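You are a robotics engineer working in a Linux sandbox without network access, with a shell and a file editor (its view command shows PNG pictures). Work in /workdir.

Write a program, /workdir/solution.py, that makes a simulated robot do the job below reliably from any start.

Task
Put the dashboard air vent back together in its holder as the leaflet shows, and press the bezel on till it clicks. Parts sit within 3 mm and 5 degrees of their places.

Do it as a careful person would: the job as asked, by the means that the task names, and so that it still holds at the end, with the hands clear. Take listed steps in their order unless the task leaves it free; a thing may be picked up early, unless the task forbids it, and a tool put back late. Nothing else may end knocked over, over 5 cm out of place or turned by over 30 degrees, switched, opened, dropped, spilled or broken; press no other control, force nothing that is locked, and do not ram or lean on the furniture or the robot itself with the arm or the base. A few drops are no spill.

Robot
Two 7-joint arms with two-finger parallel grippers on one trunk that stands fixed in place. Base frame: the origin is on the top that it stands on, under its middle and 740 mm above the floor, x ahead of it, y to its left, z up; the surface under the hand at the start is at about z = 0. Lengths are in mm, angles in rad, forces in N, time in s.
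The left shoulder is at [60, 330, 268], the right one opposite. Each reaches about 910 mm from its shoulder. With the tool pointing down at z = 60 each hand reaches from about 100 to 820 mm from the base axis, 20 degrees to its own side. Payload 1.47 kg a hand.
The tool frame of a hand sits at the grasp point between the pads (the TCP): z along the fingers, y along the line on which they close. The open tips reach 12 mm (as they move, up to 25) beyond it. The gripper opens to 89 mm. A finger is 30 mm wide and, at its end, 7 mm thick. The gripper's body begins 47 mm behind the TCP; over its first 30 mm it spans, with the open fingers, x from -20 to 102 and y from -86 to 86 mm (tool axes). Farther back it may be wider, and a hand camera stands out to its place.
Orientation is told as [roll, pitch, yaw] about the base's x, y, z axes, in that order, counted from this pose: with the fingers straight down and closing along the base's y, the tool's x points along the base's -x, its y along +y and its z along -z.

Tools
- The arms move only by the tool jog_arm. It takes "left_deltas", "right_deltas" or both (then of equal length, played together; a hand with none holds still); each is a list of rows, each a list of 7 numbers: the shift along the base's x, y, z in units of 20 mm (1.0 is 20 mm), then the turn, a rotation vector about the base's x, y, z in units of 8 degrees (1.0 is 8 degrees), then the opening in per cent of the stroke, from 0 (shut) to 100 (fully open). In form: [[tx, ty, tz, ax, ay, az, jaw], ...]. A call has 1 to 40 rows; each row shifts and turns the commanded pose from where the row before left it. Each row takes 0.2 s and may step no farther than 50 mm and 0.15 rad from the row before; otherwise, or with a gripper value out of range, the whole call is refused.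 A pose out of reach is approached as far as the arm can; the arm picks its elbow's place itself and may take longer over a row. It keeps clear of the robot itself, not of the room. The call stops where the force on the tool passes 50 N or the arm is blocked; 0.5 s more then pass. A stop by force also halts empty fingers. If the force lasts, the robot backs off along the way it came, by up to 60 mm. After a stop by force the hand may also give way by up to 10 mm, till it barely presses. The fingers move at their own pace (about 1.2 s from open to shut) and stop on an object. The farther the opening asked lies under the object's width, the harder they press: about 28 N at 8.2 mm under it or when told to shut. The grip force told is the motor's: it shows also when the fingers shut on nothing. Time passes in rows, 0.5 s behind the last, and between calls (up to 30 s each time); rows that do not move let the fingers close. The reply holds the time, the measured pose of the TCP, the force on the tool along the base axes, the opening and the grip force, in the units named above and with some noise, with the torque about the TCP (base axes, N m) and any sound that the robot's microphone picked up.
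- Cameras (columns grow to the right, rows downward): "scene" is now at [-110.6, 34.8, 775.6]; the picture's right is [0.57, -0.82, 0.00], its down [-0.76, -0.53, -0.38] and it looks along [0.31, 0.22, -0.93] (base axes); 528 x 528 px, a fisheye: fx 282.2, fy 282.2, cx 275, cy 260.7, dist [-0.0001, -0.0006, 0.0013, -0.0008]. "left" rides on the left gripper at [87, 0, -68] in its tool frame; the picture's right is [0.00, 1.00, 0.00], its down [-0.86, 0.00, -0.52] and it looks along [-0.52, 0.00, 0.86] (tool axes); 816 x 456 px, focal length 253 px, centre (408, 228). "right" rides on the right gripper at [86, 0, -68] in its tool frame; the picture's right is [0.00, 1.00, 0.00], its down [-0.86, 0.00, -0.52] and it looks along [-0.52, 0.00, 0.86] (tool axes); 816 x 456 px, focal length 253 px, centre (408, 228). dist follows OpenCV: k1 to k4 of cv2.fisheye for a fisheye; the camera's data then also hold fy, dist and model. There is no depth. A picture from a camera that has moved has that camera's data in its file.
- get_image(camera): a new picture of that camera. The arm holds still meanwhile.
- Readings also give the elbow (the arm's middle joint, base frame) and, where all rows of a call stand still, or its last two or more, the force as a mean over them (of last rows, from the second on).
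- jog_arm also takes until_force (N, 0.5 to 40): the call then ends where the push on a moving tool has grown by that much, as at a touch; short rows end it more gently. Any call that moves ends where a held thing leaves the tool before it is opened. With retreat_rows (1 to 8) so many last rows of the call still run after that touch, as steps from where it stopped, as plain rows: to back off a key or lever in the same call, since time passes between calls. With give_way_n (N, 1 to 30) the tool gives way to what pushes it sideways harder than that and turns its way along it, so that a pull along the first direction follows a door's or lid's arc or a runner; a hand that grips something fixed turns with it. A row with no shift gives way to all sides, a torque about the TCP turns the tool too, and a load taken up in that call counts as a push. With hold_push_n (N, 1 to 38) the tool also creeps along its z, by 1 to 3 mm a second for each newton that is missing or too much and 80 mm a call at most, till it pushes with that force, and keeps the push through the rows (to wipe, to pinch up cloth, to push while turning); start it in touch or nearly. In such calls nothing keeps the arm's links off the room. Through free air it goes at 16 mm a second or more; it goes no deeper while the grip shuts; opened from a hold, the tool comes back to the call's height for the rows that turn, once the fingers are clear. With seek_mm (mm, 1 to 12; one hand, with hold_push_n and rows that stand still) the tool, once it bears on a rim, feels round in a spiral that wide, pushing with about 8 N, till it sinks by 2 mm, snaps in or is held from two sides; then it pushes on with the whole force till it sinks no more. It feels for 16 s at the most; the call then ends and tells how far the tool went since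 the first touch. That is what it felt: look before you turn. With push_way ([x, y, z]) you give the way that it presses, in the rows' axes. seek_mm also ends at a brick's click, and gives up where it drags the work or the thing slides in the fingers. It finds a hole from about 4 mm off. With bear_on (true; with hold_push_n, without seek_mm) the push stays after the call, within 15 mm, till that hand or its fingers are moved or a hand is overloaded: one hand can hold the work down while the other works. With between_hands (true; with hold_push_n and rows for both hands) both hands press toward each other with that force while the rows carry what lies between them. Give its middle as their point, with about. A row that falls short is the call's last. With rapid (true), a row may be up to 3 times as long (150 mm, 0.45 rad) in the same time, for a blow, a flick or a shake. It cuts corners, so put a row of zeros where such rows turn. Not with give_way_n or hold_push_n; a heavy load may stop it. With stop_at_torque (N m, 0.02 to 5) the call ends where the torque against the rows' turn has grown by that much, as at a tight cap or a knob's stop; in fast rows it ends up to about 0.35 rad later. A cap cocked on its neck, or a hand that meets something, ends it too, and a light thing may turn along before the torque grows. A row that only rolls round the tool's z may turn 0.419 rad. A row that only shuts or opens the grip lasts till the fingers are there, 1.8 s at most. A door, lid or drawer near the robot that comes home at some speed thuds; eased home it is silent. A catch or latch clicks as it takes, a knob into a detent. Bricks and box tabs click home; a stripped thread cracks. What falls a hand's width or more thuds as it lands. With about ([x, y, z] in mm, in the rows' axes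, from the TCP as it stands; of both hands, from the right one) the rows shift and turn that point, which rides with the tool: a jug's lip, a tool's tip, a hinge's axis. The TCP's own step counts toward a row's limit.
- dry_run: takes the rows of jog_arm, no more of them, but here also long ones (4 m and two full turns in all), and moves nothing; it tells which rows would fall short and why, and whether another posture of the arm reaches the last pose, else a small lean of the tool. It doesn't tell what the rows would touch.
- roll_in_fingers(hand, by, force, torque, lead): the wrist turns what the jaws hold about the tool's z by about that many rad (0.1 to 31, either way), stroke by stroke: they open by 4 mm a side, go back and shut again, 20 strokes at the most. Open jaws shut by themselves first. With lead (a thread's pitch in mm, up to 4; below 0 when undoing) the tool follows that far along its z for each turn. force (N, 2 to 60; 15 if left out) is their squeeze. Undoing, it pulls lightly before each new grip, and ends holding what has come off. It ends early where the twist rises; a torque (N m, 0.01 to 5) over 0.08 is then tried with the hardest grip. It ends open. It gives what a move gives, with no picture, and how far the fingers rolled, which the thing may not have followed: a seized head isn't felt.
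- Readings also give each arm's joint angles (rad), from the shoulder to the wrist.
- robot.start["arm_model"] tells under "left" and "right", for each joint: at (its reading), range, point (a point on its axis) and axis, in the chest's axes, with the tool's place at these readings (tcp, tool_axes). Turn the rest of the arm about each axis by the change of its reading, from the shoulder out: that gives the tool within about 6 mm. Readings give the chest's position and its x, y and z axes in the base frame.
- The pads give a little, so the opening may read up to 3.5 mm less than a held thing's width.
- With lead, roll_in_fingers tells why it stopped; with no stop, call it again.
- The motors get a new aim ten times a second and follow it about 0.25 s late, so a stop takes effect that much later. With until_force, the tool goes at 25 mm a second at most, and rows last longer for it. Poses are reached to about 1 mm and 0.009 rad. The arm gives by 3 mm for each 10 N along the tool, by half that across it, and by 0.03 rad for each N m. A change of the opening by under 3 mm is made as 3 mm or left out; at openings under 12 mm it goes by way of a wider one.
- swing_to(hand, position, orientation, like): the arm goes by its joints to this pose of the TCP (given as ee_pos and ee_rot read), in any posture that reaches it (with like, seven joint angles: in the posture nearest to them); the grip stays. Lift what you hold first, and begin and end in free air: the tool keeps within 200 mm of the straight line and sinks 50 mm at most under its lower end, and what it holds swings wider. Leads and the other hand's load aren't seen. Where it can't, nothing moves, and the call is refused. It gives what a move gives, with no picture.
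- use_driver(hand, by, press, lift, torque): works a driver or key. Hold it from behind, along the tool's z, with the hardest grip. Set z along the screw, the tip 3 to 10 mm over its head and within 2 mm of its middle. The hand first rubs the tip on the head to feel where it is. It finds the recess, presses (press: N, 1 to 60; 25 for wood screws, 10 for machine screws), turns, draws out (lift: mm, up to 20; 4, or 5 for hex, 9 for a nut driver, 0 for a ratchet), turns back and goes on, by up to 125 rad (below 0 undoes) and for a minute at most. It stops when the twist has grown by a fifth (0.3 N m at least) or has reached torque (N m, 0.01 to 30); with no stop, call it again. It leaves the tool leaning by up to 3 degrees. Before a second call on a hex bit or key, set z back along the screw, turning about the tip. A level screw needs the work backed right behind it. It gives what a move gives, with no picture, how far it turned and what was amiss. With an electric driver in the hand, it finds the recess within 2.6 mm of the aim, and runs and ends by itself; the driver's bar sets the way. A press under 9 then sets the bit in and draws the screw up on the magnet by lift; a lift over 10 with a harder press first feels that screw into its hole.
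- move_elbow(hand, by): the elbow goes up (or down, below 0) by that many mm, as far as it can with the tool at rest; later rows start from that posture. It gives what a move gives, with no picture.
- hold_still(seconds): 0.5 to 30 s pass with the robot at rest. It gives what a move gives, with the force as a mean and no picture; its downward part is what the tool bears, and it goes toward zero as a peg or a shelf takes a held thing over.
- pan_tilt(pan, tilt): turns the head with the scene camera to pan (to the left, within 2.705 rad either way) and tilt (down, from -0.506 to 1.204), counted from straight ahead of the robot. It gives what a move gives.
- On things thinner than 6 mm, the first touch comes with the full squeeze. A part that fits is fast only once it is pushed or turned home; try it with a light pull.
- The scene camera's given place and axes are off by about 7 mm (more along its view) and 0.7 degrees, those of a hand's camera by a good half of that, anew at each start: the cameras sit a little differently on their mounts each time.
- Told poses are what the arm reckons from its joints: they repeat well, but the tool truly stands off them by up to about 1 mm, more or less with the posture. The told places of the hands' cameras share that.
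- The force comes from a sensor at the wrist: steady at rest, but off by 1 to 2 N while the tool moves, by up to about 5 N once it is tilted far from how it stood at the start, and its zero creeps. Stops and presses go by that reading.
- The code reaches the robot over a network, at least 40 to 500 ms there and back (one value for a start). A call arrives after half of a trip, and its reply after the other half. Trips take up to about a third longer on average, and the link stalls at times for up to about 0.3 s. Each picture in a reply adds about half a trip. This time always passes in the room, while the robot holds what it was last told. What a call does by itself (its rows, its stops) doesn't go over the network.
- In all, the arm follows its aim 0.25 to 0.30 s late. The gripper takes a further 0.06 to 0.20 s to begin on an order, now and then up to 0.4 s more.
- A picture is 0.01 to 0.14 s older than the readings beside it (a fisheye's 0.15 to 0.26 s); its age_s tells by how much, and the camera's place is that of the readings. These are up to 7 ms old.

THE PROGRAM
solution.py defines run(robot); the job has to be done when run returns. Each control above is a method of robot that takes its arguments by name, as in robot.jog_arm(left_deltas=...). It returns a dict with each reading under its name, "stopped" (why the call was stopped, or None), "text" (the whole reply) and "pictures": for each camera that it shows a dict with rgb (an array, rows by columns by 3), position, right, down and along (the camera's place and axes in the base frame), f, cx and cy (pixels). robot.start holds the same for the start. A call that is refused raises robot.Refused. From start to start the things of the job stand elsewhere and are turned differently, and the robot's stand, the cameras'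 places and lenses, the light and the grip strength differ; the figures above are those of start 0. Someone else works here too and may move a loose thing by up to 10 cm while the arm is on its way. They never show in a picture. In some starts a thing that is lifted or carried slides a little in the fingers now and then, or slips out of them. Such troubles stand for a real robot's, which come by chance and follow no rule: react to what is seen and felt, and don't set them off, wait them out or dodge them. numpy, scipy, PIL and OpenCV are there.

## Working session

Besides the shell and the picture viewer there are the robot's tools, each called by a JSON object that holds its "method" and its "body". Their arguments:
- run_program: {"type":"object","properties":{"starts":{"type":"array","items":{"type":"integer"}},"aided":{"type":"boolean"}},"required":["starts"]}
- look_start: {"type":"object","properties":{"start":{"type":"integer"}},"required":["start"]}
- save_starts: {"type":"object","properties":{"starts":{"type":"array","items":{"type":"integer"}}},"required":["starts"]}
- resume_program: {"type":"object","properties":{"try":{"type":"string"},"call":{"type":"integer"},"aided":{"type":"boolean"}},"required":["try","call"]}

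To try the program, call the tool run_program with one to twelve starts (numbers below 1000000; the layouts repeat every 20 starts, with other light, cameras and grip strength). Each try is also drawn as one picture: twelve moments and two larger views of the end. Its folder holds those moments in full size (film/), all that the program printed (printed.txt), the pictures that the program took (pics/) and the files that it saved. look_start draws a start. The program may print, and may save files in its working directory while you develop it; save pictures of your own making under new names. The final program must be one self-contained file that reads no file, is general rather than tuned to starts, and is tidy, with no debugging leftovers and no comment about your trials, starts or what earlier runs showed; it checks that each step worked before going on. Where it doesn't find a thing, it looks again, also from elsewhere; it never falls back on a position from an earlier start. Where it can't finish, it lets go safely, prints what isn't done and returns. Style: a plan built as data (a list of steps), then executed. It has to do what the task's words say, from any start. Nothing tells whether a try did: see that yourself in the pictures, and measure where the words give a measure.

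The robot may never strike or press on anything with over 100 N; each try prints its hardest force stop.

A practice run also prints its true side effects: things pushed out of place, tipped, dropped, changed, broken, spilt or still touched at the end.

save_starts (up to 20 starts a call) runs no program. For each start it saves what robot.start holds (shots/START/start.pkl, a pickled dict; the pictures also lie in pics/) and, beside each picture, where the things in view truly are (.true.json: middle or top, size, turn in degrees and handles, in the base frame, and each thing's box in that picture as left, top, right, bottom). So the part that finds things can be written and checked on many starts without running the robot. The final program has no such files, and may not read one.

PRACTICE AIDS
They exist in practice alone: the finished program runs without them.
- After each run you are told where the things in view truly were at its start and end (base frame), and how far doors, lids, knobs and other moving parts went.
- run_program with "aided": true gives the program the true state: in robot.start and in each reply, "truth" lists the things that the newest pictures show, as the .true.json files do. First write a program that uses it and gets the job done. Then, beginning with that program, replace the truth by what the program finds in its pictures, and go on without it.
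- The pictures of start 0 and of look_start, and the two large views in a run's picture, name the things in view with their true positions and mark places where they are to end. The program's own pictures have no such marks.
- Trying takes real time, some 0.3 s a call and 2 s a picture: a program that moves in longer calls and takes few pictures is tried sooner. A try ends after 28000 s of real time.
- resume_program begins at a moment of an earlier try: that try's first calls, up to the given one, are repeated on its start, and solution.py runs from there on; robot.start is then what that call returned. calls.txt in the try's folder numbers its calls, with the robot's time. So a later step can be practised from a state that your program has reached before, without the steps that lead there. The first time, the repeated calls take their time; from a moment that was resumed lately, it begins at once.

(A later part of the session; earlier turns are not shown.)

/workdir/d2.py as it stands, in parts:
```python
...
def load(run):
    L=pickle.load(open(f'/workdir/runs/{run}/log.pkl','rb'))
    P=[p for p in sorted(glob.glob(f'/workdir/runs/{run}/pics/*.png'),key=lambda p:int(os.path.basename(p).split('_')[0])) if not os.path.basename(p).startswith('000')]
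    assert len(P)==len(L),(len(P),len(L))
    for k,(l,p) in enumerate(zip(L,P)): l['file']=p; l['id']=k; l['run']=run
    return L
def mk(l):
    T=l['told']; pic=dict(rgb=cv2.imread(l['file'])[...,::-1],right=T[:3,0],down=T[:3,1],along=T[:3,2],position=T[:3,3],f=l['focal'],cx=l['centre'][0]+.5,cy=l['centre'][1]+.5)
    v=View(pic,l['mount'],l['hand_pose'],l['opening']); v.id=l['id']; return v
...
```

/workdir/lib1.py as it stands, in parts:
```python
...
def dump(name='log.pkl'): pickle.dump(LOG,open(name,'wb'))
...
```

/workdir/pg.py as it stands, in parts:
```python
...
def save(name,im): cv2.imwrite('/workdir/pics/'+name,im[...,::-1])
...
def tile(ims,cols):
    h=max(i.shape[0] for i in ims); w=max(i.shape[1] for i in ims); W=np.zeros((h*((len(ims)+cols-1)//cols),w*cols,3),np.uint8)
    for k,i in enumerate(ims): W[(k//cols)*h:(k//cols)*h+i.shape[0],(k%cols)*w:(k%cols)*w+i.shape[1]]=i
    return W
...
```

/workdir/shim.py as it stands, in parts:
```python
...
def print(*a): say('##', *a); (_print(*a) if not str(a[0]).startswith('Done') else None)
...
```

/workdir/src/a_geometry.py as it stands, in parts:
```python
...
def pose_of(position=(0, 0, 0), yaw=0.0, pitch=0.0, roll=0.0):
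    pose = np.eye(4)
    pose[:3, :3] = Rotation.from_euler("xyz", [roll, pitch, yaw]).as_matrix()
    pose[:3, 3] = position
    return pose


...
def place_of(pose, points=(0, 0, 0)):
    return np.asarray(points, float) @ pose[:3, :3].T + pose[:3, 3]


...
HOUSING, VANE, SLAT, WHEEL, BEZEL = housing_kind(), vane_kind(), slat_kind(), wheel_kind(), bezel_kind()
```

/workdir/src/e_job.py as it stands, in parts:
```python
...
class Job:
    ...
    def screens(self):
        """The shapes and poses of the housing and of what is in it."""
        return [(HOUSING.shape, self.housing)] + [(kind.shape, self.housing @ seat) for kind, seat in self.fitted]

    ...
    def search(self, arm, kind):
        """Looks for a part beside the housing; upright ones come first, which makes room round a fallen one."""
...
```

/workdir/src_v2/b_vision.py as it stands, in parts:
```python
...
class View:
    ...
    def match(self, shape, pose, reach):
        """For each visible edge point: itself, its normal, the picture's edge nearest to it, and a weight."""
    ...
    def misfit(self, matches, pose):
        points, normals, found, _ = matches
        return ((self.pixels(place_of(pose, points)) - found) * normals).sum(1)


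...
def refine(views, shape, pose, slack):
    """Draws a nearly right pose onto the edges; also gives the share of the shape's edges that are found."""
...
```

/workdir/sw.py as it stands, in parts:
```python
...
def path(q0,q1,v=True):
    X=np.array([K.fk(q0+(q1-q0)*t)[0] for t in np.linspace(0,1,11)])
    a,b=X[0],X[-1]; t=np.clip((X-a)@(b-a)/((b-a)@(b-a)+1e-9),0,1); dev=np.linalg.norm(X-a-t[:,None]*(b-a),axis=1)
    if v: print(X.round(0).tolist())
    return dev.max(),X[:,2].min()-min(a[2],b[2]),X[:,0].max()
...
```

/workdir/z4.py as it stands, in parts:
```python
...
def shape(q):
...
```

```bash
cd /workdir && ls runs/019_start8 && awk '$1>480' runs/019_start8/out.txt | cut -c1-260 | head -150
```

```text
calls.txt
film
film.png
log.pkl
out.txt
pics
printed.txt
solution.py
 482.6   fit see_housing [74, 75] housing moved [0.1 0.1 0. ] [251.1 151.3   0. ] y-89.9 p0.0 r0.0 s0.81 | true [251.0, 151.0, 51.0] y-90.0 t0
 482.6   examine [74, 75] vane [242.4 163.8  50. ] y-92.2 p0.0 r0.0 s0.22 | true [262.0, 166.0, 46.0] y-90.0 t0
 482.6   detect 75 vane [202.2  80.2  97. ] y89.9 p0.0 r0.0 s0.47; [296.2  84.7  97. ] y88.6 p0.0 r0.0 s0.38 | true [219.0, 28.0, 2.0] y-11.0 t86
 482.6   examine [74, 75] vane [199.7  75.4 101.2] y93.4 p5.4 r32.3 s0.46 | true [219.0, 28.0, 2.0] y-11.0 t86
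 482.6   examine [74, 75] vane [293.2  81.8  97. ] y92.0 p0.0 r0.0 s0.29 | true [262.0, 166.0, 46.0] y-90.0 t0
 482.6   detect 75 vane  
 501.0   detect 76 vane [ 339.8 -135.8   19. ] y90.3 p0.0 r0.0 s0.66; [ 286.6 -211.8   19. ] y-2.0 p0.0 r0.0 s0.44; [ 315.9 -142.1   19. ] y75.9 p0.0 r0.0 s0.42 | true [219.0, 28.0, 2.0] y-11.0 t86
 509.4   detect 78 vane [ 344.  -143.2   19. ] y90.2 p0.0 r0.0 s0.92 | true [219.0, 28.0, 2.0] y-11.0 t86
 509.4   examine [77, 78] vane [ 344.1 -146.2   19. ] y90.2 p0.0 r0.0 s0.74 | true [219.0, 28.0, 2.0] y-11.0 t86
 515.9   detect 80 vane [ 285.1 -223.3   19. ] y0.4 p0.0 r0.0 s0.78; [ 279.6 -207.6    6. ] y-179.7 p0.0 r90.0 s0.57 | true [219.0, 28.0, 2.0] y-11.0 t86
 515.9   examine [79, 80] vane [ 284.3 -223.7   21.8] y0.4 p-0.8 r-4.9 s0.63 | true [219.0, 28.0, 2.0] y-11.0 t86
 515.9   PICK vane rest 0 [ 284.3 -223.7   21.8] y0.4 p-0.8 r-4.9
 523.4   fit pick [81] vane moved [-3.5  1.7 -0. ] [ 280.8 -222.    21.6] y0.3 p-0.8 r-4.9 s0.85 | true [219.0, 28.0, 2.0] y-11.0 t86
 525.9     feel ok [ 280.3 -222.    43. ] ypr [-179.7    0.4    0. ] err [-0.1 -0.  -0.8] F [0.4 0.  0. ]
 526.9     grip call 250 0 -> 0.0 q [-0.1 -0.5  0.8  3.   0.6  0.5  0. ]
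 528.1     grip call 251 13 -> 12.9 q [-0.1 -0.5  0.8  3.   0.6  0.5  0. ]
 528.1 ## Trying again, as the fingers did not close on the vane
 535.9   fit see_housing [82, 83] housing moved [-0.1 -0.6  0. ] [250.5 151.3   0. ] y-89.8 p0.0 r0.0 s0.79 | true [251.0, 151.0, 51.0] y-90.0 t0
 535.9   examine [82, 83] vane [240.7 165.6  56.1] y-92.6 p6.6 r-25.8 s0.39 | true [262.0, 166.0, 46.0] y-90.0 t0
 535.9   detect 83 vane [203.1  82.2  97. ] y90.2 p0.0 r0.0 s0.56; [285.5  68.   84. ] y80.5 p0.0 r90.0 s0.40 | true [219.0, 28.0, 2.0] y-11.0 t86
 535.9   examine [82, 83] vane [208.2 104.1 115.8] y89.7 p-1.4 r16.6 s0.44 | true [262.0, 166.0, 46.0] y-90.0 t0
 535.9   examine [82, 83] vane [287.9  68.3  84. ] y78.1 p0.0 r90.0 s0.35 | true [262.0, 166.0, 46.0] y-90.0 t0
 535.9   detect 83 vane  
 554.7   detect 84 vane [ 340.1 -146.1   19. ] y90.3 p0.0 r0.0 s0.64; [ 315.7 -142.9   19. ] y75.7 p0.0 r0.0 s0.47; [ 268.2 -120.6   19. ] y82.5 p0.0 r0.0 s0.44 | true [219.0, 28.0, 2.0] y-11.0 t86
 563.5   detect 86 vane  
 569.3   detect 88 vane  
 571.5   detect 89 vane [220.   33.9   6. ] y168.8 p0.0 r90.0 s0.80; [199.1  29.9   6. ] y-11.2 p0.0 r90.0 s0.60; [247.1  20.4   6. ] y-11.1 p0.0 r90.0 s0.59; [ 272.3 -102.2   19. ] y75.2 p0.0 r0.0 s0.40 | true [219.0, 28.0, 2.0] y-11.0 t86
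 580.2   detect 91 vane [219.8  32.3   6. ] y168.9 p0.0 r90.0 s0.88 | true [219.0, 28.0, 2.0] y-11.0 t86
 580.2   examine [90, 91] vane [219.7  32.6   1.5] y168.9 p-0.3 r88.0 s0.95 | true [219.0, 28.0, 2.0] y-11.0 t86
 588.6   detect 93 vane [223.   31.8   6. ] y168.9 p0.0 r90.0 s0.85 | true [219.0, 28.0, 2.0] y-11.0 t86
 588.6   examine [92, 93] vane [219.7  32.6   2.2] y168.9 p0.0 r88.0 s0.92 | true [219.0, 28.0, 2.0] y-11.0 t86
 595.0   detect 94 vane [ 341.4 -156.4   19. ] y90.3 p0.0 r0.0 s0.70; [ 274.7 -220.3   19. ] y0.2 p0.0 r0.0 s0.65; [ 173.9 -156.9   19. ] y90.2 p0.0 r0.0 s0.63; [ 173.9 -173.6   19. ] y90.2 p0.0 r0.0 s0.50 | true [219.0, 28.0, 2.0] y-11.0 t86
 603.6   detect 96 vane [ 343.9 -147.5   19. ] y90.1 p0.0 r0.0 s0.86 | true [219.0, 28.0, 2.0] y-11.0 t86
 603.6   examine [95, 96] vane [ 343.2 -153.7   11.2] y90.2 p-0.2 r6.0 s0.85 | true [219.0, 28.0, 2.0] y-11.0 t86
 610.3   detect 98 vane [ 278.6 -223.5   19. ] y0.3 p0.0 r0.0 s0.92 | true [219.0, 28.0, 2.0] y-11.0 t86
 610.3   examine [97, 98] vane [ 278.5 -223.7   24.4] y0.3 p-0.4 r-2.3 s0.70 | true [219.0, 28.0, 2.0] y-11.0 t86
 617.5   detect 100 vane  
 623.4   detect 102 vane  
 626.5   detect 103 vane [260.  164.7  19. ] y90.0 p0.0 r0.0 s0.88; [260.  189.6  19. ] y90.0 p0.0 r0.0 s0.72; [219.1 168.9   6. ] y89.5 p0.0 r90.0 s0.65 | true [262.0, 166.0, 46.0] y-90.0 t0
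 630.7   detect 104 vane [246.9 387.4  19. ] y95.9 p0.0 r0.0 s0.60; [291.5 395.5  19. ] y95.9 p0.0 r0.0 s0.55 | true [262.0, 166.0, 46.0] y-90.0 t0
 635.1     ! call 301 right hand out of reach, approached as far as the arm can: row 5 (row 5: the arm is stretched; short by 5.0 mm and 0.052 rad)
 636.0     ! call 302 right hand out of reach, approached as far as the arm can: row 1 (row 1: the arm is stretched; short by 6.0 mm and 0.052 rad)
 636.8     ! call 303 right hand out of reach, approached as far as the arm can: row 1 (row 1: the arm is stretched; short by 10.0 mm and 0.105 rad)
 637.7     ! call 304 right hand out of reach, approached as far as the arm can: row 1 (row 1: the arm is stretched; short by 11.0 mm and 0.105 rad)
 637.7 ## Trying again, as the right hand sees no vane that it can take
 655.1   calibrate 4 [-2.8 -3.1 -2.4 -0.3  0.  -0. ] [251.3 150.2   0. ] y-90.2 p0.0 r0.0
 663.2   fit see_housing [109, 110] housing moved [ 0.3 -0.   0. ] [251.3 149.9   0. ] y-90.2 p0.0 r0.0 s0.85 | true [251.0, 151.0, 51.0] y-90.0 t0
 663.2   examine [109, 110] vane [243.6 163.4  37.9] y-87.3 p-6.6 r67.0 s0.42 | true [262.0, 166.0, 46.0] y-90.0 t0
 663.2   detect 110 vane [201.4  81.3  97. ] y89.6 p0.0 r0.0 s0.53; [284.4  58.   84. ] y77.5 p0.0 r90.0 s0.50 | true [219.0, 28.0, 2.0] y-11.0 t86
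 663.2   examine [109, 110] vane [201.4  79.8 104.1] y92.4 p5.8 r22.0 s0.49 | true [219.0, 28.0, 2.0] y-11.0 t86
 663.2   examine [109, 110] vane [279.   58.9  91.8] y82.1 p-7.2 r88.2 s0.39 | true [219.0, 28.0, 2.0] y-11.0 t86
 663.2   detect 110 vane  
 679.6   detect 111 vane [247.3 390.2  19. ] y95.5 p0.0 r0.0 s0.76; [292.1 394.5  19. ] y95.5 p0.0 r0.0 s0.63 | true [262.0, 166.0, 46.0] y-90.0 t0
 688.7   detect 113 vane [247.6 390.1  19. ] y95.5 p0.0 r0.0 s0.71 | true [262.0, 166.0, 46.0] y-90.0 t0
 688.7   examine [112, 113] vane [247.5 390.1  19. ] y95.5 p0.0 r0.0 s0.68 | true [262.0, 166.0, 46.0] y-90.0 t0
 688.7   PICK vane rest 0 [247.5 390.1  19. ] y95.5 p0.0 r0.0
 697.1   fit pick [114] vane moved [-0.3 -0.1  0. ] [247.6 389.9  19. ] y95.6 p0.0 r0.0 s0.63 | true [262.0, 166.0, 46.0] y-90.0 t0
 699.5     feel ok [247.3 389.6  40.8] ypr [-84.5   0.2   0. ] err [-0.6  0.4  0.6] F [-0.2 -0.2 -0.1]
 700.7     grip call 335 0 -> 0.0 q [ 1.2 -0.  -1.5  2.7  3.  -0.5 -1.7]
 701.9     grip call 336 13 -> 12.9 q [ 1.2 -0.  -1.5  2.7  3.  -0.5 -1.7]
 701.9 ## Trying again, as the fingers did not close on the vane
 709.4   fit see_housing [115, 116] housing moved [-0.1  0.2  0. ] [251.5 150.1   0. ] y-90.2 p0.0 r0.0 s0.86 | true [251.0, 151.0, 51.0] y-90.0 t0
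 709.4   examine [115, 116] vane [242.9 161.   70.5] y-93.1 p6.5 r-1.5 s0.24 | true [262.0, 166.0, 46.0] y-90.0 t0
 709.4   detect 116 vane [284.9  59.   84. ] y77.5 p0.0 r90.0 s0.49; [201.8  81.5  97. ] y89.2 p0.0 r0.0 s0.45 | true [219.0, 28.0, 2.0] y-11.0 t86
 709.4   examine [115, 116] vane [279.2  63.7  93. ] y82.6 p-6.9 r90.6 s0.39 | true [262.0, 166.0, 46.0] y-90.0 t0
 709.4   examine [115, 116] vane [203.7  90.8 108.5] y90.9 p3.2 r19.8 s0.54 | true [262.0, 166.0, 46.0] y-90.0 t0
 709.4   detect 116 vane  
 725.7   detect 117 vane [247.4 390.5  19. ] y95.5 p0.0 r0.0 s0.75; [292.7 390.4  19. ] y95.5 p0.0 r0.0 s0.64 | true [262.0, 166.0, 46.0] y-90.0 t0
 733.6   detect 119 vane [247.6 390.2  19. ] y95.5 p0.0 r0.0 s0.71 | true [262.0, 166.0, 46.0] y-90.0 t0
 733.6   examine [118, 119] vane [247.5 390.1  19. ] y95.6 p0.0 r0.0 s0.67 | true [262.0, 166.0, 46.0] y-90.0 t0
 733.6   PICK vane rest 0 [247.5 390.1  19. ] y95.6 p0.0 r0.0
 741.2   fit pick [120] vane moved [-0.2 -0.   0. ] [247.6 389.9  19. ] y95.6 p0.0 r0.0 s0.62 | true [262.0, 166.0, 46.0] y-90.0 t0
 743.5     feel ok [246.8 390.6  41.5] ypr [-84.5   0.3   0.1] err [-0.9  1.3  1.1] F [-0.4  0.  -0.5]
 745.1     grip call 354 0 -> 4.1 q [ 1.  -0.  -1.3  2.7  3.1 -0.5 -1.7]
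 751.7   fit see_held [121] vane moved [ 0.6 -0.4  0. ] [239.5 167.  117.8] y88.8 p-0.4 r14.6 s0.79 | true [262.0, 166.0, 46.0] y-90.0 t0
 751.7   fit see_housing [121] housing moved [ 0.1 -0.   0. ] [251.4 150.    0. ] y-90.2 p0.0 r0.0 s0.81 | true [251.0, 151.0, 51.0] y-90.0 t0
 753.7     feel ok [246.1 165.6 124.9] ypr [-89.8   0.5 -14.7] err [-0.8  1.1  1.4] F [-0.4 -0.7 -0.6]
 757.1     feel ok [245.6 165.2  97.1] ypr [-89.8   0.5 -14.7] err [-0.7  0.5  1. ] F [-0.1 -0.6 -0.7]
 758.6     grip call 363 7.7 -> 8.2 q [ 2.6 -0.6 -1.7  2.3  2.7 -0.9 -0.4]
 766.4   fit see_housing [122, 123] housing moved [-0.  -0.3  0. ] [251.2 150.    0. ] y-90.2 p0.0 r0.0 s0.86 | true [251.0, 151.0, 51.0] y-90.0 t0
 766.4   examine [122, 123] vane [236.7 162.3  44.8] y-90.0 p-0.3 r-27.2 s0.33 | true [262.0, 166.0, 46.0] y-90.0 t0
 766.4   detect 123 vane [285.7  63.1  84. ] y77.7 p0.0 r90.0 s0.42; [199.9  79.8  97. ] y87.8 p0.0 r0.0 s0.39 | true [219.0, 28.0, 2.0] y-11.0 t86
 766.4   examine [122, 123] vane [280.7  62.5  90.7] y83.1 p-7.2 r88.2 s0.37 | true [219.0, 28.0, 2.0] y-11.0 t86
 766.4   examine [122, 123] vane [200.   86.  102.3] y90.6 p-0.7 r18.0 s0.50 | true [262.0, 166.0, 46.0] y-90.0 t0
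 766.4   detect 123 vane  
 766.4 ## Done: lay in vane 2
 781.1   detect 124 slat [250.7 346.4  19. ] y95.8 p0.0 r0.0 s0.89; [206.  341.5  19. ] y95.6 p0.0 r0.0 s0.82; [287.2 434.1  19. ] y95.7 p0.0 r0.0 s0.77; [295.6 350.4  19. ] y95.7 p0.0 r0.0 s0.77 | true [250.0, 347.0, 15.0] y-84.0 t0
 788.4   detect 126 slat [250.9 346.7  19. ] y95.5 p0.0 r0.0 s0.80 | true [250.0, 347.0, 15.0] y-84.0 t0
 788.4   examine [125, 126] slat [250.8 346.   19. ] y95.5 p0.0 r0.0 s0.78 | true [250.0, 347.0, 15.0] y-84.0 t0
 788.4   PICK slat rest 0 [250.8 346.   19. ] y95.5 p0.0 r0.0
 795.6   fit pick [127] slat moved [0.3 0.1 0. ] [250.7 346.3  19. ] y95.4 p0.0 r0.0 s0.78 | true [250.0, 347.0, 15.0] y-84.0 t0
 797.9     feel ok [250.2 347.1  40.7] ypr [-84.4   0.1   0.3] err [-0.7  0.7  0.6] F [-0.2  0.  -0.6]
 799.8     grip call 383 0 -> 3.1 q [ 0.8 -0.  -0.8  2.7  3.1 -0.4 -1.5]
 803.5   INJECTED drop at [248.9 347.2 148.3]
 804.8 ## Trying again, as the part slipped out of the fingers
 810.2   fit see_housing [128, 129] housing moved [-0.   0.5  0. ] [251.7 150.    0. ] y-90.2 p0.0 r0.0 s0.90 | true [251.0, 151.0, 51.0] y-90.0 t0
 810.2   examine [128, 129] slat [251.8 111.7  84. ] y3.2 p-5.4 r56.1 s0.41 | true [247.0, 185.0, 22.0] y-83.0 t86
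 810.2   detect 129 slat [281.7  60.7  84. ] y177.1 p0.0 r90.0 s0.42 | true [247.0, 185.0, 22.0] y-83.0 t86
 810.2   examine [128, 129] slat [284.8  68.3  92.4] y175.4 p-8.2 r129.6 s0.45 | true [247.0, 185.0, 22.0] y-83.0 t86
 810.2   detect 129 slat [245.   69.4  74. ] y3.7 p0.0 r0.0 s0.51 | true [247.0, 185.0, 22.0] y-83.0 t86
 810.2   examine [128, 129] slat [249.   73.5  78.7] y-0.0 p-0.3 r67.0 s0.43 | true [247.0, 185.0, 22.0] y-83.0 t86
 824.6   detect 130 slat [196.7 425.5  19. ] y95.4 p0.0 r0.0 s0.91; [231.5 338.    6. ] y-105.5 p0.0 r90.0 s0.88; [286.4 434.   19. ] y95.4 p0.0 r0.0 s0.84; [204.7 341.8  19. ] y95.3 p0.0 r0.0 s0.83 | true [196.0, 426.0, 15.0] y-84.0 t0
 832.2   detect 132 slat [196.7 425.1  19. ] y95.4 p0.0 r0.0 s0.69 | true [196.0, 426.0, 15.0] y-84.0 t0
 832.2   examine [131, 132] slat [196.5 425.3  19. ] y95.3 p0.0 r0.0 s0.80 | true [196.0, 426.0, 15.0] y-84.0 t0
 832.2   PICK slat rest 0 [196.5 425.3  19. ] y95.3 p0.0 r0.0
 839.1   fit pick [133] slat moved [-0.4 -0.3  0. ] [196.9 425.   19. ] y95.7 p0.0 r0.0 s0.68 | true [196.0, 426.0, 15.0] y-84.0 t0
 841.5     feel ok [197.3 425.6  41. ] ypr [-84.3   0.    0.1] err [0.7 0.8 1. ] F [-0.6  0.  -0.4]
 842.9     grip call 405 0 -> 3.1 q [ 0.6 -0.3 -1.   2.8  2.6 -0.5 -1.4]
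 850.4   fit see_held [134] slat moved [ 0.  -0.7  0. ] [252.8 112.2 116.7] y0.0 p-0.5 r-15.1 s0.71 | true [253.0, 112.0, 113.0] y180.0 t15
 850.4   fit see_housing [134] housing moved [-0.  -0.2  0. ] [251.5 150.1   0. ] y-90.2 p0.0 r0.0 s0.89 | true [251.0, 151.0, 51.0] y-90.0 t0
 852.3     feel ok [252.4 118.9 124.4] ypr [-180.     0.5   15.1] err [1.1 0.3 0.7] F [-0.8 -0.1 -0.9]
 854.1     feel STOP [252.3 118.7 117.6] ypr [-180.5    0.5   15.1] err [ 0.9 -0.  18.9] F [-0.9  0.2  0. ]
 855.9     feel ok [252.7 118.8 124.1] ypr [-180.2   -0.3   14.9] err [-0.4 -0.1 -0. ] F [-0.6 -0.7 -0.7]
 857.6     feel STOP [252.5 119.  117.8] ypr [-180.1   -0.3   14.8] err [-0.9  0.1 18.7] F [-0.9  0.  -0.5]
 859.5     feel ok [250.8 119.5 123.3] ypr [-180.1    0.2   15. ] err [ 0.2  0.6 -0.6] F [-0.8 -0.7 -0.6]
 862.8     feel ok [251.  118.9  99.3] ypr [-180.2    0.2   15. ] err [ 0.3  0.3 -0.1] F [-0.7 -0.4 -0.8]
 864.1     grip call 420 7.7 -> 8.2 q [ 2.2 -0.4 -1.3  2.5  2.6 -0.6 -1.9]
 871.9   fit see_housing [135, 136] housing moved [0.7 0.1 0. ] [251.6 149.4   0. ] y-90.2 p0.0 r0.0 s0.86 | true [251.0, 150.0, 51.0] y-90.0 t0
 871.9   examine [135, 136] slat [251.6 111.7  74. ] y-0.0 p0.0 r0.0 s0.89 | true [251.0, 112.0, 70.0] y180.0 t0
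 871.9 ## Done: lay in slat 1
 881.0   detect 137 slat [232.2 338.    6. ] y-105.5 p0.0 r90.0 s0.88; [287.2 433.9  19. ] y95.3 p0.0 r0.0 s0.88; [295.1 350.5  19. ] y95.1 p0.0 r0.0 s0.86; [205.5 341.9  19. ] y95.2 p0.0 r0.0 s0.80 | true [235.0, 337.0, 6.0] y-105.0 t86
 888.8   detect 139 slat [287.2 433.9  19. ] y95.6 p0.0 r0.0 s0.87 | true [286.0, 434.0, 15.0] y-84.0 t0
 888.8   examine [138, 139] slat [287.  433.9  19. ] y95.3 p0.0 r0.0 s0.79 | true [286.0, 434.0, 15.0] y-84.0 t0
 888.8   PICK slat rest 0 [287.  433.9  19. ] y95.3 p0.0 r0.0
 896.3   fit pick [140] slat moved [ 0. -0.  0.] [287.1 434.   19. ] y95.2 p0.0 r0.0 s0.73 | true [286.0, 434.0, 15.0] y-84.0 t0
 898.6     feel ok [286.7 433.9  40.6] ypr [-84.6  -0.3   0.1] err [ 0.1 -0.1  0.7] F [-0.3 -0.3 -0.4]
 900.3     grip call 440 0 -> 3.1 q [ 1.6 -0.3 -1.8  2.6  2.5 -0.6 -1.2]
 907.8   fit see_held [141] slat moved [ 0.  -0.5 -0. ] [251.4 216.6 117. ] y0.2 p0.3 r14.8 s0.77 | true [252.0, 218.0, 113.0] y-180.0 t15
 907.8   fit see_housing [141] housing moved [-0.1 -0.6  0. ] [251.  149.4   0. ] y-90.1 p0.0 r0.0 s0.87 | true [251.0, 150.0, 51.0] y-90.0 t0
 909.7     feel ok [250.5 212.4 124. ] ypr [-179.8   -0.3  -14.8] err [0.2 0.7 0.8] F [-0.5 -0.4 -0.3]
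 912.9     feel ok [250.6 212.2  99.4] ypr [-179.8   -0.3  -14.7] err [0.5 0.7 0.8] F [-0.4 -0.3 -0.5]
 914.3     grip call 449 7.7 -> 7.5 q [ 2.7 -0.3 -1.7  2.5  2.6 -0.9 -1.7]
 922.1   fit see_housing [142, 143] housing moved [-0.7  0.3  0. ] [251.3 150.1   0. ] y-90.3 p0.0 r0.0 s0.84 | true [251.0, 151.0, 51.0] y-90.0 t0
 922.1   examine [142, 143] slat [251.6 217.5  74. ] y-0.3 p0.0 r0.0 s0.81 | true [251.0, 218.0, 70.0] y-180.0 t0
 922.1 ## Done: lay in slat 2
 932.1   detect 144 slat [232.  338.1   6. ] y-105.5 p0.0 r90.0 s0.89; [205.4 341.6  19. ] y95.2 p0.0 r0.0 s0.87; [294.9 350.4  19. ] y95.4 p0.0 r0.0 s0.79; [245.8 346.5  19. ] y74.1 p0.0 r0.0 s0.42 | true [235.0, 337.0, 6.0] y-105.0 t86
 939.8   detect 146 slat [205.6 342.   19. ] y95.6 p0.0 r0.0 s0.88; [188.8 328.6   6. ] y-84.7 p0.0 r90.0 s0.39 | true [205.0, 342.0, 15.0] y-84.0 t0
 939.8   examine [145, 146] slat [205.5 341.8  19. ] y95.5 p0.0 r0.0 s0.87 | true [205.0, 342.0, 15.0] y-84.0 t0
 939.8   PICK slat rest 0 [205.5 341.8  19. ] y95.5 p0.0 r0.0
 939.8     dry left hand would fall short: row 2, 3, 4, 5 (row 2: the arm would meet the robot's body; short by 10.0 mm and 0.0 rad; no clear posture reaches the last pose from here; it
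 939.8     dry left hand would fall short: row 2, 3, 4, 5 (row 2: the arm would meet the robot's body; short by 18.0 mm and 0.035 rad; no clear posture reaches the last pose from here; 
 939.8     dry left hand would fall short: row 4, 5 (row 4: the arm would meet the robot's body; short by 34.0 mm and 0.0 rad; no clear posture reaches the last pose from here; it does 
 939.8     dry left hand would fall short: row 3, 4, 5, 6 (row 3: the arm would meet the robot's body; short by 24.0 mm and 0.087 rad; no clear posture reaches the last pose from here; 
 947.2   fit pick [147] slat moved [-0.2  0.   0. ] [205.5 341.6  19. ] y95.5 p0.0 r0.0 s0.87 | true [205.0, 342.0, 15.0] y-84.0 t0
 949.7     feel ok [209.7 341.2  39.9] ypr [-84.5  -0.1  -9.9] err [ 0.3 -0.2 -0. ] F [-0.1 -0.3 -0.5]
 951.1     grip call 473 0 -> 3.1 q [ 1.8 -0.2 -1.8  2.7  2.9 -0.6 -1.2]
 958.7   fit see_held [148] slat moved [-0.  -0.7 -0. ] [251.1 132.5 116.1] y-0.4 p0.2 r-14.9 s0.67 | true [251.0, 132.0, 112.0] y180.0 t15
 958.7   fit see_housing [148] housing moved [0.2 0.5 0. ] [251.8 149.9   0. ] y-90.2 p0.0 r0.0 s0.87 | true [251.0, 151.0, 51.0] y-90.0 t0
 960.5     feel ok [250.3 139.5 123.3] ypr [-180.3   -0.2   14.9] err [ 0.2 -0.3 -0.2] F [-0.9 -0.4 -0.9]
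 963.8     feel ok [250.6 139.4  98.6] ypr [-180.4   -0.2   14.9] err [ 0.6 -0.3  0.1] F [-0.3 -0.6 -1.1]
```

```bash
cd /workdir && cat > v1.py <<'EOF'
from d2 import *
L=load('019_start8')
ims=[]
for i in (76,78,113,91):
    v=mk(L[i]); ims.append(cv2.resize(v.rgb.astype(np.uint8),None,fx=1.2,fy=1.2)[::-1,::-1])
save('a.png',tile(ims,2))
EOF
python3 v1.py
```

```text
(no output)
```

View /workdir/pics/a.png

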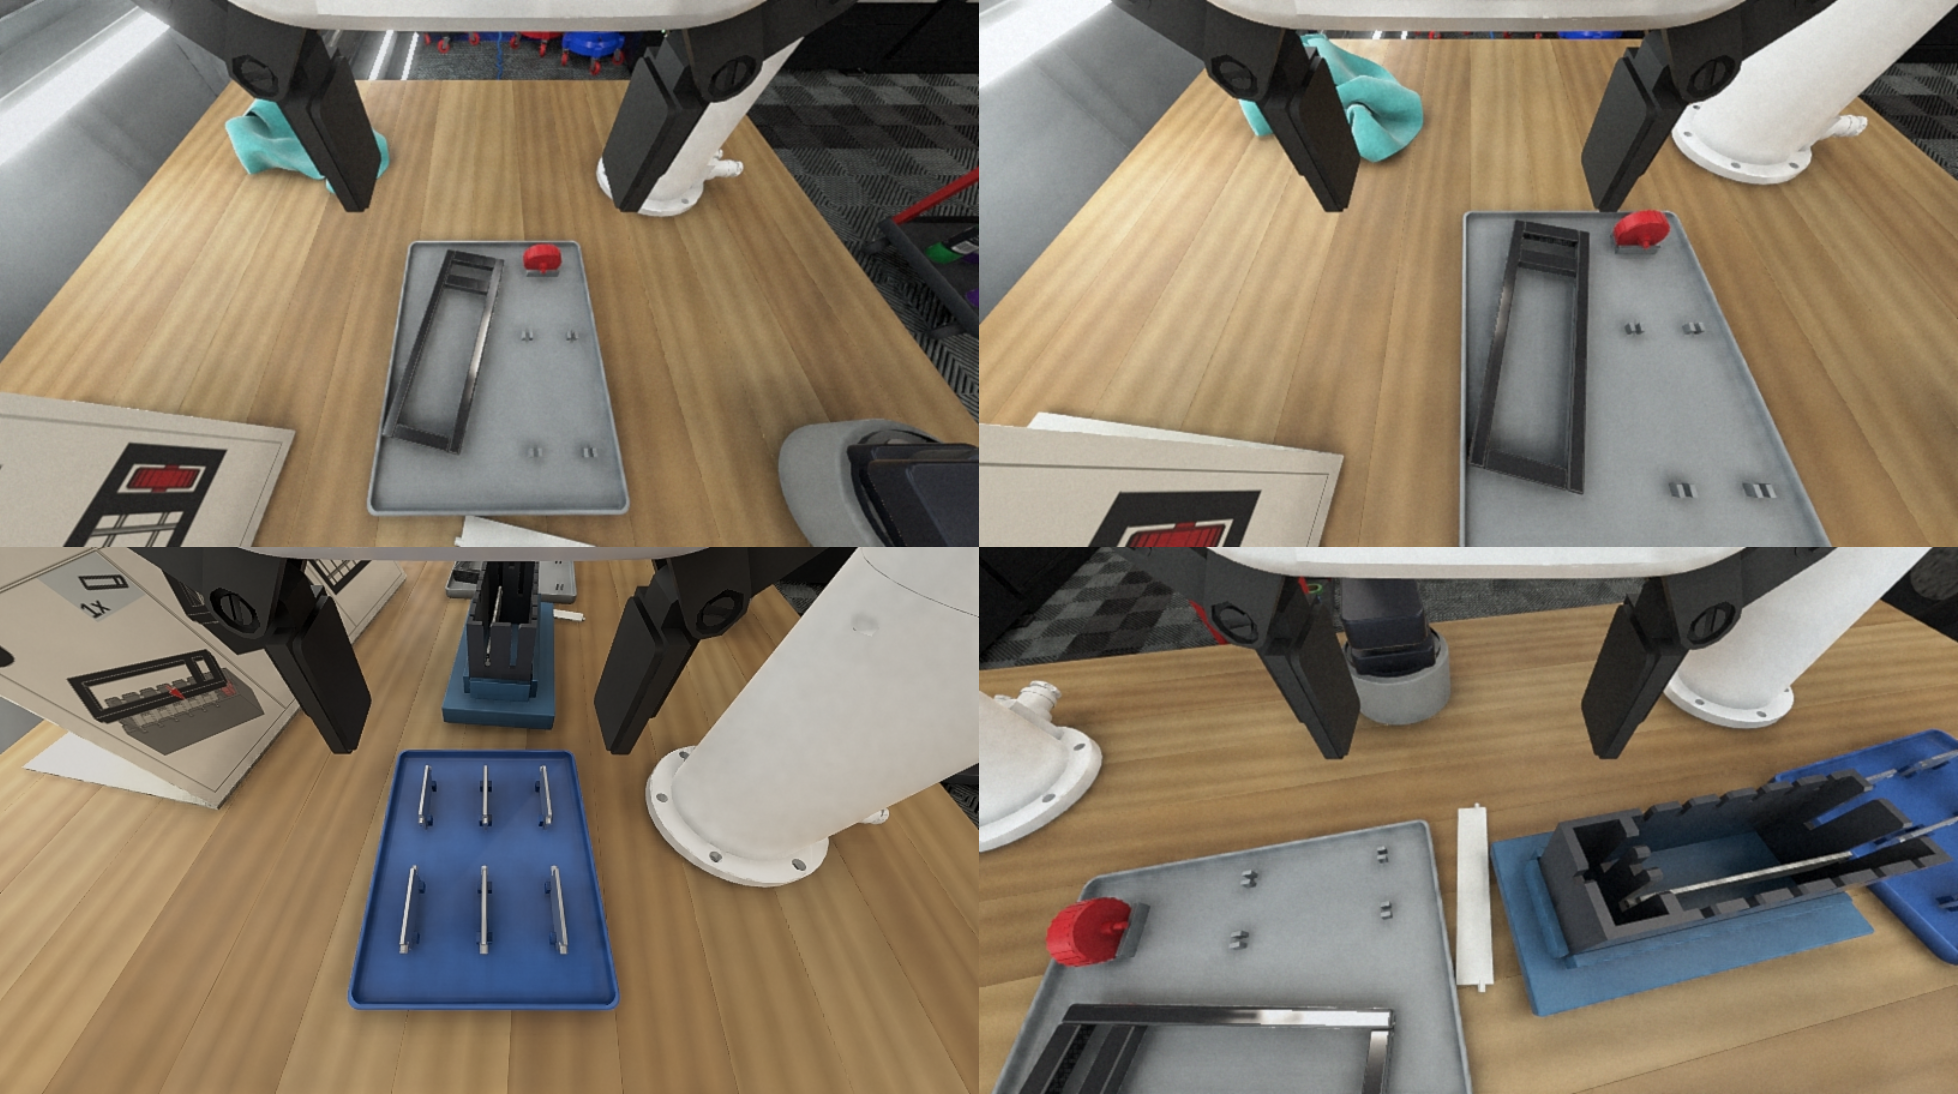

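```bash
cd /workdir && cat > ds3.py <<'EOF'
from d2 import *
import re
def num(s): return [float(x) for x in re.findall(r'-?\d+\.?\d*',s)]
def cases(runs):
    out=[]
    for run in runs:
        try: L=load(run)
        except Exception as e: print(run,e); continue
        prev=None
        for line in open(f'runs/{run}/out.txt'):
            m=re.search(r'examine \[(\d+), (\d+)\] (vane|slat|thumb wheel|bezel) \[(.*?)\] y(\S+) p(\S+) r(\S+) s(\S+)',line)
            if m:
                a,b=int(m[1]),int(m[2]); p=pose_of(num(m[4]),*np.radians([float(m[5]),float(m[6]),float(m[7])]))
                T=[t for t in L[b]['truth'] or [] if m[3].split()[-1] in t['name']]
                c=place_of(p,(0,0,-4 if m[3] in('vane','slat') else 0))
                d=min([norm(np.array(t['centre'])-c) for t in T]+[999])
                out.append(dict(run=run,l=(L[a],L[b]),kind=m[3],pose=p,s=float(m[8]),d=d,where=L[b]['where']))
    return out
RUNS=[os.path.basename(os.path.dirname(f)) for f in sorted(glob.glob('runs/01[4-9]_*/log.pkl'))]
if __name__=='__main__':
    C=cases(RUNS); pickle.dump(C,open('cases.pkl','wb'))
    from collections import Counter
    print(Counter((c['kind'],c['where'],c['d']<7) for c in C if c['s']>0.45))
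    print(sorted(round(c['d']) for c in C if c['s']>0.45 and 3<c['d']<25))
EOF
python3 ds3.py; python3 - <<'EOF'
import pickle
L=pickle.load(open('/workdir/runs/019_start8/log.pkl','rb'))
for t in L[91]['truth']: print({k:v for k,v in t.items() if k!='box'})
EOF
```

```text
Counter({('slat', 'search', np.True_): 86, ('slat', 'inspect', np.True_): 55, ('vane', 'search', np.True_): 46, ('vane', 'search', np.False_): 35, ('vane', 'inspect', np.True_): 21, ('vane', 'inspect', np.False_): 21, ('slat', 'search', np.False_): 13, ('bezel', 'search', np.True_): 10, ('slat', 'inspect', np.False_): 10, ('thumb wheel', 'search', np.True_): 8, ('thumb wheel', 'inspect', np.True_): 8, ('bezel', 'inspect', np.True_): 8})
[5, 16, 21]
{'name': 'silver slat', 'centre': [198.0, 426.0, 15.0], 'size': [52.0, 4.0, 22.0], 'yaw': -84.0, 'tilt': 0, 'foot_top_z': [4.0, 26.0]}
{'name': 'silver slat', 'centre': [243.0, 430.0, 15.0], 'size': [52.0, 4.0, 22.0], 'yaw': -84.0, 'tilt': 0, 'foot_top_z': [4.0, 26.0]}
{'name': 'silver slat', 'centre': [288.0, 435.0, 15.0], 'size': [52.0, 4.0, 22.0], 'yaw': -84.0, 'tilt': 0, 'foot_top_z': [4.0, 26.0]}
{'name': 'silver slat', 'centre': [206.0, 342.0, 15.0], 'size': [52.0, 4.0, 22.0], 'yaw': -84.0, 'tilt': 0, 'foot_top_z': [4.0, 26.0]}
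{'name': 'silver slat', 'centre': [251.0, 347.0, 15.0], 'size': [52.0, 4.0, 22.0], 'yaw': -84.0, 'tilt': 0, 'foot_top_z': [4.0, 26.0]}
{'name': 'silver slat', 'centre': [296.0, 351.0, 15.0], 'size': [52.0, 4.0, 22.0], 'yaw': -84.0, 'tilt': 0, 'foot_top_z': [4.0, 26.0]}
{'name': 'white vane', 'centre': [262.0, 166.0, 46.0], 'size': [132.0, 4.0, 22.0], 'yaw': -90.0, 'tilt': 0, 'foot_top_z': [35.0, 57.0]}
{'name': 'white vane', 'centre': [219.0, 28.0, 2.0], 'size': [132.0, 4.0, 22.0], 'yaw': -11.0, 'tilt': 86, 'foot_top_z': [-1.0, 5.0]}
{'name': 'red thumb wheel', 'centre': [209.0, -194.0, 22.0], 'size': [30.0, 35.0, 36.0], 'yaw': -90.0, 'tilt': 6, 'foot_top_z': [2.0, 42.0]}
{'name': 'black bezel', 'centre': [293.0, -120.0, 11.0], 'size': [172.0, 60.0, 14.0], 'yaw': -103.0, 'tilt': 0, 'foot_top_z': [4.0, 18.0]}
{'name': 'vent housing', 'centre': [251.0, 151.0, 51.0], 'size': [166.0, 54.0, 62.0], 'yaw': -90.0, 'tilt': 0, 'foot_top_z': [20.0, 82.0]}
{'name': 'vent holder', 'centre': [250.0, 150.0, 19.0], 'size': [210.0, 104.0, 38.0], 'yaw': -90.0, 'tilt': 0, 'foot_top_z': [0.0, 38.0]}
{'name': 'grey parts tray', 'centre': [255.0, -110.0, 7.0], 'size': [230.0, 180.0, 13.0], 'yaw': -90.0, 'tilt': 0, 'foot_top_z': [0.0, 13.0]}
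{'name': 'blue parts tray', 'centre': [247.0, 389.0, 6.0], 'size': [190.0, 150.0, 12.0], 'yaw': -84.0, 'tilt': 0, 'foot_top_z': [0.0, 12.0]}
{'name': 'air vent leaflet', 'centre': [531.0, 150.0, 133.0], 'size': [420.0, 193.0, 265.0], 'yaw': -97.0, 'tilt': 0, 'foot_top_z': [0.0, 265.0]}
```

```bash
cd /workdir && cat > f1.py <<'EOF'
from ds3 import *
C=[c for c in pickle.load(open('cases.pkl','rb')) if c['s']>0.45 and c['kind'] in('vane','slat')]
K={'vane':VANE,'slat':SLAT}
for c in C:
    kind=K[c['kind']]; views=[mk(l) for l in c['l']]; H=c['l'][1]['housing']
    for v in views: v.screens.append((HOUSING.shape,H))
    pose,s=refine(views,kind.shape,c['pose'],(0.3,0.3,0.3,0.01,0.003,0.003))
    X=[];hit=[];vi=[];N=[];W=[]
    for k,v in enumerate(views):
        m=v.match(kind.shape,pose,1.5)
        if not len(m[0]): continue
        X.append(m[0]); hit.append((abs(v.misfit(m,pose))<0.8)&(m[3]>0.25)); vi.append(np.full(len(m[0]),k)); W.append(m[3]*(abs(v.misfit(m,pose))<0.8))
    if not X: continue
    X,hit,vi,W=map(np.concatenate,(X,hit,vi,W)); hl=62 if kind is VANE else 22.2
    def mean(k,a=hit): return a[k].mean() if k.sum()>5 else np.nan
    bins=np.digitize(X[:,0],np.r_[-hl+0.5,np.linspace(-hl,hl,6)[1:-1],hl-0.5])
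    c['f']=dict(s=s,views=[mean(vi==k) for k in (0,1)],seg=[mean(bins==k) for k in range(7)],wseg=[mean(bins==k,W) for k in range(7)],low=place_of(pose,kind.shape.points)[:,2].min(),flat=abs(pose[2,1])>0.7,w=W.mean())
pickle.dump(C,open('cases_f.pkl','wb'))
EOF
time python3 f1.py; cat > f2.py <<'EOF'
from ds3 import *
C=[c for c in pickle.load(open('cases_f.pkl','rb')) if 'f' in c]
for real in (False,True):
  for wh in ('search','inspect'):
    rows=[c for c in C if (c['d']<7)==real and c['where']==wh]
    rows.sort(key=lambda c:np.nanmin(c['f']['seg'])*(1 if real else -1))
    print('REAL' if real else 'FALSE',wh,len(rows))
    for c in rows[:16]:
        f=c['f']; print(c['run'][:3],c['run'][9:],c['l'][1]['id'],c['kind'],c['pose'][:3,3].round(0),'flat' if f['flat'] else 'up','s%.2f w%.2f'%(f['s'],f['w']),np.array(f['views']),np.array(f['seg']),'low %.0f'%f['low'])
EOF
python3 f2.py
```

```text
FALSE search 48
019 1 64 vane [234. -28.  12.] up s0.75 w0.50 [0.8  0.72] [0.46 0.89 0.79 0.84 0.8  0.8  0.52] low -4
019 8 70 vane [ 343. -154.   11.] up s0.85 w0.56 [0.81 0.89] [0.53 0.94 0.93 0.97 0.92 0.9  0.44] low -4
019 19 187 slat [278. -73.  13.] up s0.65 w0.42 [0.53 0.76] [0.59 0.86 0.76 0.6  0.79 0.86 0.44] low -6
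019 19 129 slat [293.  75.   6.] up s0.67 w0.46 [0.77 0.58] [0.56 0.83 0.76 0.72 0.83 0.88 0.41] low -9
019 19 115 slat [269. 102.  19.] up s0.60 w0.38 [0.52 0.66] [0.41 0.71 0.71 0.7  0.71 0.75 0.46] low 4
019 8 96 vane [ 343. -154.   11.] up s0.85 w0.57 [0.83 0.87] [0.49 0.96 0.95 0.95 0.91 0.92 0.4 ] low -4
019 1 46 vane [235. -16.  17.] up s0.73 w0.50 [0.7  0.75] [0.39 0.79 0.75 0.7  0.73 0.97 0.47] low 1
019 19 181 slat [294.  57.  19.] up s0.59 w0.41 [0.63 0.56] [0.48 0.73 0.7  0.69 0.67 0.8  0.38] low -1
019 8 28 vane [ 344. -147.   19.] up s0.75 w0.52 [0.58 0.88] [0.38 0.85 0.82 0.86 0.86 0.71 0.42] low 4
019 1 70 vane [242. -28.  19.] up s0.71 w0.47 [0.63 0.76] [0.5  0.89 0.73 0.87 0.74 0.57 0.38] low 2
019 19 156 slat [269. 102.  19.] up s0.54 w0.34 [0.52 0.56] [0.38 0.67 0.67 0.67 0.61 0.64 0.42] low 4
019 8 229 slat [102. 304.   6.] flat s0.46 w0.31 [0.51 0.43] [0.38 0.41 0.61 0.58 0.44 0.53 0.4 ] low -3
016 3 95 slat [316.  -7.  19.] up s0.64 w0.44 [0.47 0.8 ] [0.45 0.93 0.76 0.83 0.75 0.8  0.37] low 2
019 5 47 vane [ 281. -223.   13.] up s0.79 w0.54 [0.73 0.85] [0.43 0.89 0.89 0.88 0.8  0.92 0.37] low -2
019 5 63 vane [ 346. -151.   11.] up s0.84 w0.59 [0.79 0.89] [0.55 0.93 0.94 0.91 0.93 0.91 0.36] low -4
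019 19 167 slat [269. 102.  19.] up s0.54 w0.34 [0.54 0.55] [0.36 0.67 0.67 0.65 0.67 0.68 0.4 ] low 5
FALSE inspect 31
016 3 81 slat [246.  68.  74.] up s0.76 w0.56 [0.68 0.81] [1.   1.   0.75 0.4  0.89 1.   1.  ] low 59
019 5 78 vane [281. 151.  64.] up s0.73 w0.46 [0.69 0.81] [0.39 0.71 0.82 0.81 0.78 0.81 0.42] low 49
019 5 84 vane [281. 151.  64.] up s0.69 w0.45 [0.67 0.72] [0.39 0.69 0.77 0.76 0.79 0.7  0.4 ] low 48
016 3 76 slat [255.  68.  74.] up s0.57 w0.38 [0.45 0.57] [ nan 0.75 0.36 0.81 1.   0.87 0.44] low 58
019 1 17 vane [204.  84. 112.] up s0.60 w0.36 [0.24 0.84] [0.6  0.47 0.89 1.   0.71 0.52 0.36] low 87
019 19 10 vane [211. 270.  54.] flat s0.48 w0.35 [0.87 0.12] [0.7  0.44 0.49 0.5  0.5  0.35 0.44] low 41
016 3 73 slat [246.  68.  74.] up s0.50 w0.37 [0.53 0.45] [0.59 0.53 0.47 0.33 0.5  0.53 0.62] low 60
018 10 35 slat [247.  70.  71.] up s0.73 w0.38 [0.72 0.44] [0.33  nan  nan 0.4   nan  nan 0.67] low 56
019 5 66 vane [289.  57.  99.] up s0.54 w0.37 [0.52 0.54] [0.56 0.71 0.6  0.68 0.46 0.43 0.33] low 84
019 5 81 vane [281. 151.  65.] up s0.72 w0.46 [0.69 0.78] [0.32 0.7  0.79 0.78 0.81 0.8  0.42] low 49
019 5 50 vane [274. 158.  88.] up s0.52 w0.39 [0.68 0.32] [0.31 0.32 0.64 0.77 0.51 0.55 0.38] low 69
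019 8 10 vane [220.  89. 118.] up s0.52 w0.25 [0.27 0.69] [0.37 0.67 0.91 0.49 0.67 0.44 0.29] low 95
018 16 28 slat [202. 210.  82.] flat s0.48 w0.31 [0.61 0.34] [0.29 0.44 0.39 0.3  0.35 0.5  0.76] low 70
019 8 10 vane [266. 162.  48.] flat s0.47 w0.30 [0.62 0.35] [0.8  0.33 0.26 0.38 0.52 0.65 0.4 ] low 30
018 10 35 slat [302.  91. 115.] up s0.42 w0.28 [ nan 0.44] [0.28 0.25 0.33 0.52 0.74 0.54 0.37] low 94
018 10 35 slat [282. 193.  97.] flat s0.48 w0.32 [0.24 0.73] [0.24 0.65 0.76 0.69 0.67 0.58 0.28] low 92
REAL search 132
019 1 82 vane [ 262. -102.    6.] flat s0.76 w0.59 [0.65 0.86] [0.96 0.83 0.87 0.83 0.72 0.25 0.91] low 3
019 19 63 slat [212. 453.   6.] flat s0.63 w0.47 [0.78 0.51] [0.7  0.69 0.72 0.83 0.8  0.67 0.37] low 2
019 19 109 slat [228. 528.  11.] flat s0.82 w0.64 [0.73 0.91] [0.43 0.94 1.   1.   1.   1.   0.85] low 3
019 19 102 slat [305. 266.   4.] flat s0.73 w0.54 [0.74 0.73] [0.45 1.   0.93 0.87 0.83 0.81 0.65] low -1
019 19 50 slat [240. 535.  19.] up s0.80 w0.61 [0.76 0.83] [0.62 0.88 1.   1.   1.   0.86 0.49] low 1
018 19 46 slat [240. 535.  19.] up s0.81 w0.62 [0.79 0.83] [0.68 0.89 0.97 0.98 1.   0.89 0.52] low 2
018 16 31 slat [203. 534.  19.] up s0.79 w0.59 [0.74 0.83] [0.78 0.88 0.87 0.94 0.86 0.88 0.52] low 3
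018 16 59 slat [162. 532.  19.] up s0.78 w0.58 [0.71 0.83] [0.74 0.95 0.86 0.86 0.86 0.86 0.55] low 3
019 19 82 slat [229. 527.  10.] flat s0.66 w0.51 [0.67 0.65] [0.55 0.85 0.78 0.7  0.69 0.67 0.63] low 4
019 19 37 slat [188. 455.  17.] up s0.83 w0.62 [0.82 0.83] [0.72 0.88 1.   1.   1.   0.86 0.56] low 1
018 19 39 slat [150. 542.  19.] up s0.82 w0.61 [0.82 0.82] [0.61 0.91 0.98 1.   1.   0.89 0.56] low 2
019 19 44 slat [150. 542.  19.] up s0.81 w0.60 [0.82 0.81] [0.62 0.86 1.   1.   0.98 0.86 0.56] low 3
019 19 57 slat [234. 452.  23.] up s0.73 w0.51 [0.7  0.75] [0.56 0.92 0.74 0.69 0.89 0.75 0.7 ] low 7
018 16 25 slat [201. 532.  19.] up s0.82 w0.60 [0.75 0.85] [0.74 0.88 0.9  1.   0.87 0.88 0.57] low 3
018 16 52 slat [249. 448.  19.] up s0.84 w0.63 [0.85 0.83] [0.71 0.88 1.   1.   1.   0.89 0.58] low 3
018 19 32 slat [194. 539.  19.] up s0.77 w0.59 [0.75 0.78] [0.59 0.89 0.92 0.87 0.86 0.86 0.59] low 3
REAL inspect 76
018 16 11 vane [210. 265.  50.] up s0.91 w0.69 [0.92 0.91] [0.44 0.99 0.99 0.99 0.94 0.95 0.65] low 34
016 16 84 slat [202. 234.  74.] up s0.73 w0.56 [0.83 0.65] [0.74 0.8  0.68 0.76 0.92 0.84 0.51] low 58
018 19 11 vane [211. 265.  50.] up s0.89 w0.68 [0.83 0.91] [0.62 0.95 1.   0.88 0.94 0.99 0.51] low 34
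016 2 18 vane [239. 165.  50.] up s0.78 w0.61 [0.91 0.68] [0.52 0.86 0.86 0.85 0.68 0.75 0.8 ] low 35
018 19 36 slat [199. 317.  74.] up s0.79 w0.63 [0.86 0.74] [0.74 0.89 0.79 0.78 0.89 0.94 0.55] low 58
016 16 63 vane [188. 265.  50.] up s0.95 w0.73 [0.95 0.95] [0.56 0.98 1.   1.   1.   1.   0.86] low 36
016 10 36 slat [248. 218.  74.] up s0.86 w0.68 [0.89 0.85] [0.57 0.94 0.93 0.98 0.97 1.   0.84] low 58
016 2 50 slat [249. 196.  74.] up s0.87 w0.68 [0.86 0.87] [0.72 1.   0.98 1.   1.   1.   0.58] low 59
016 16 70 slat [201. 211.  73.] up s0.79 w0.60 [0.9  0.69] [0.76 0.82 0.84 0.81 0.87 0.87 0.58] low 58
019 8 17 vane [262. 166.  50.] up s0.90 w0.74 [0.94 0.89] [0.59 0.79 0.98 0.94 1.   0.92 0.91] low 35
018 16 42 slat [201. 318.  74.] up s0.74 w0.60 [0.91 0.64] [0.59 0.73 0.81 0.75 0.84 0.82 0.72] low 59
016 10 79 slat [249. 176.  74.] up s0.85 w0.67 [0.86 0.83] [0.6  0.98 0.95 0.94 0.98 0.98 0.7 ] low 59
019 19 17 vane [211. 266.  50.] up s0.94 w0.70 [0.91 0.93] [0.93 0.97 0.99 1.   0.9  1.   0.6 ] low 34
018 15 18 vane [239. 265.  50.] up s0.95 w0.76 [0.96 0.94] [0.61 0.98 0.97 1.   1.   0.93 0.9 ] low 36
016 2 57 slat [248. 155.  74.] up s0.85 w0.66 [0.93 0.79] [0.61 1.   0.95 0.81 0.9  0.98 0.83] low 58
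016 2 29 slat [248. 112.  74.] up s0.87 w0.70 [0.92 0.84] [0.61 1.   0.92 1.   0.98 0.98 0.78] low 59
real	0m31.234s
user	0m28.848s
sys	0m0.860s
```

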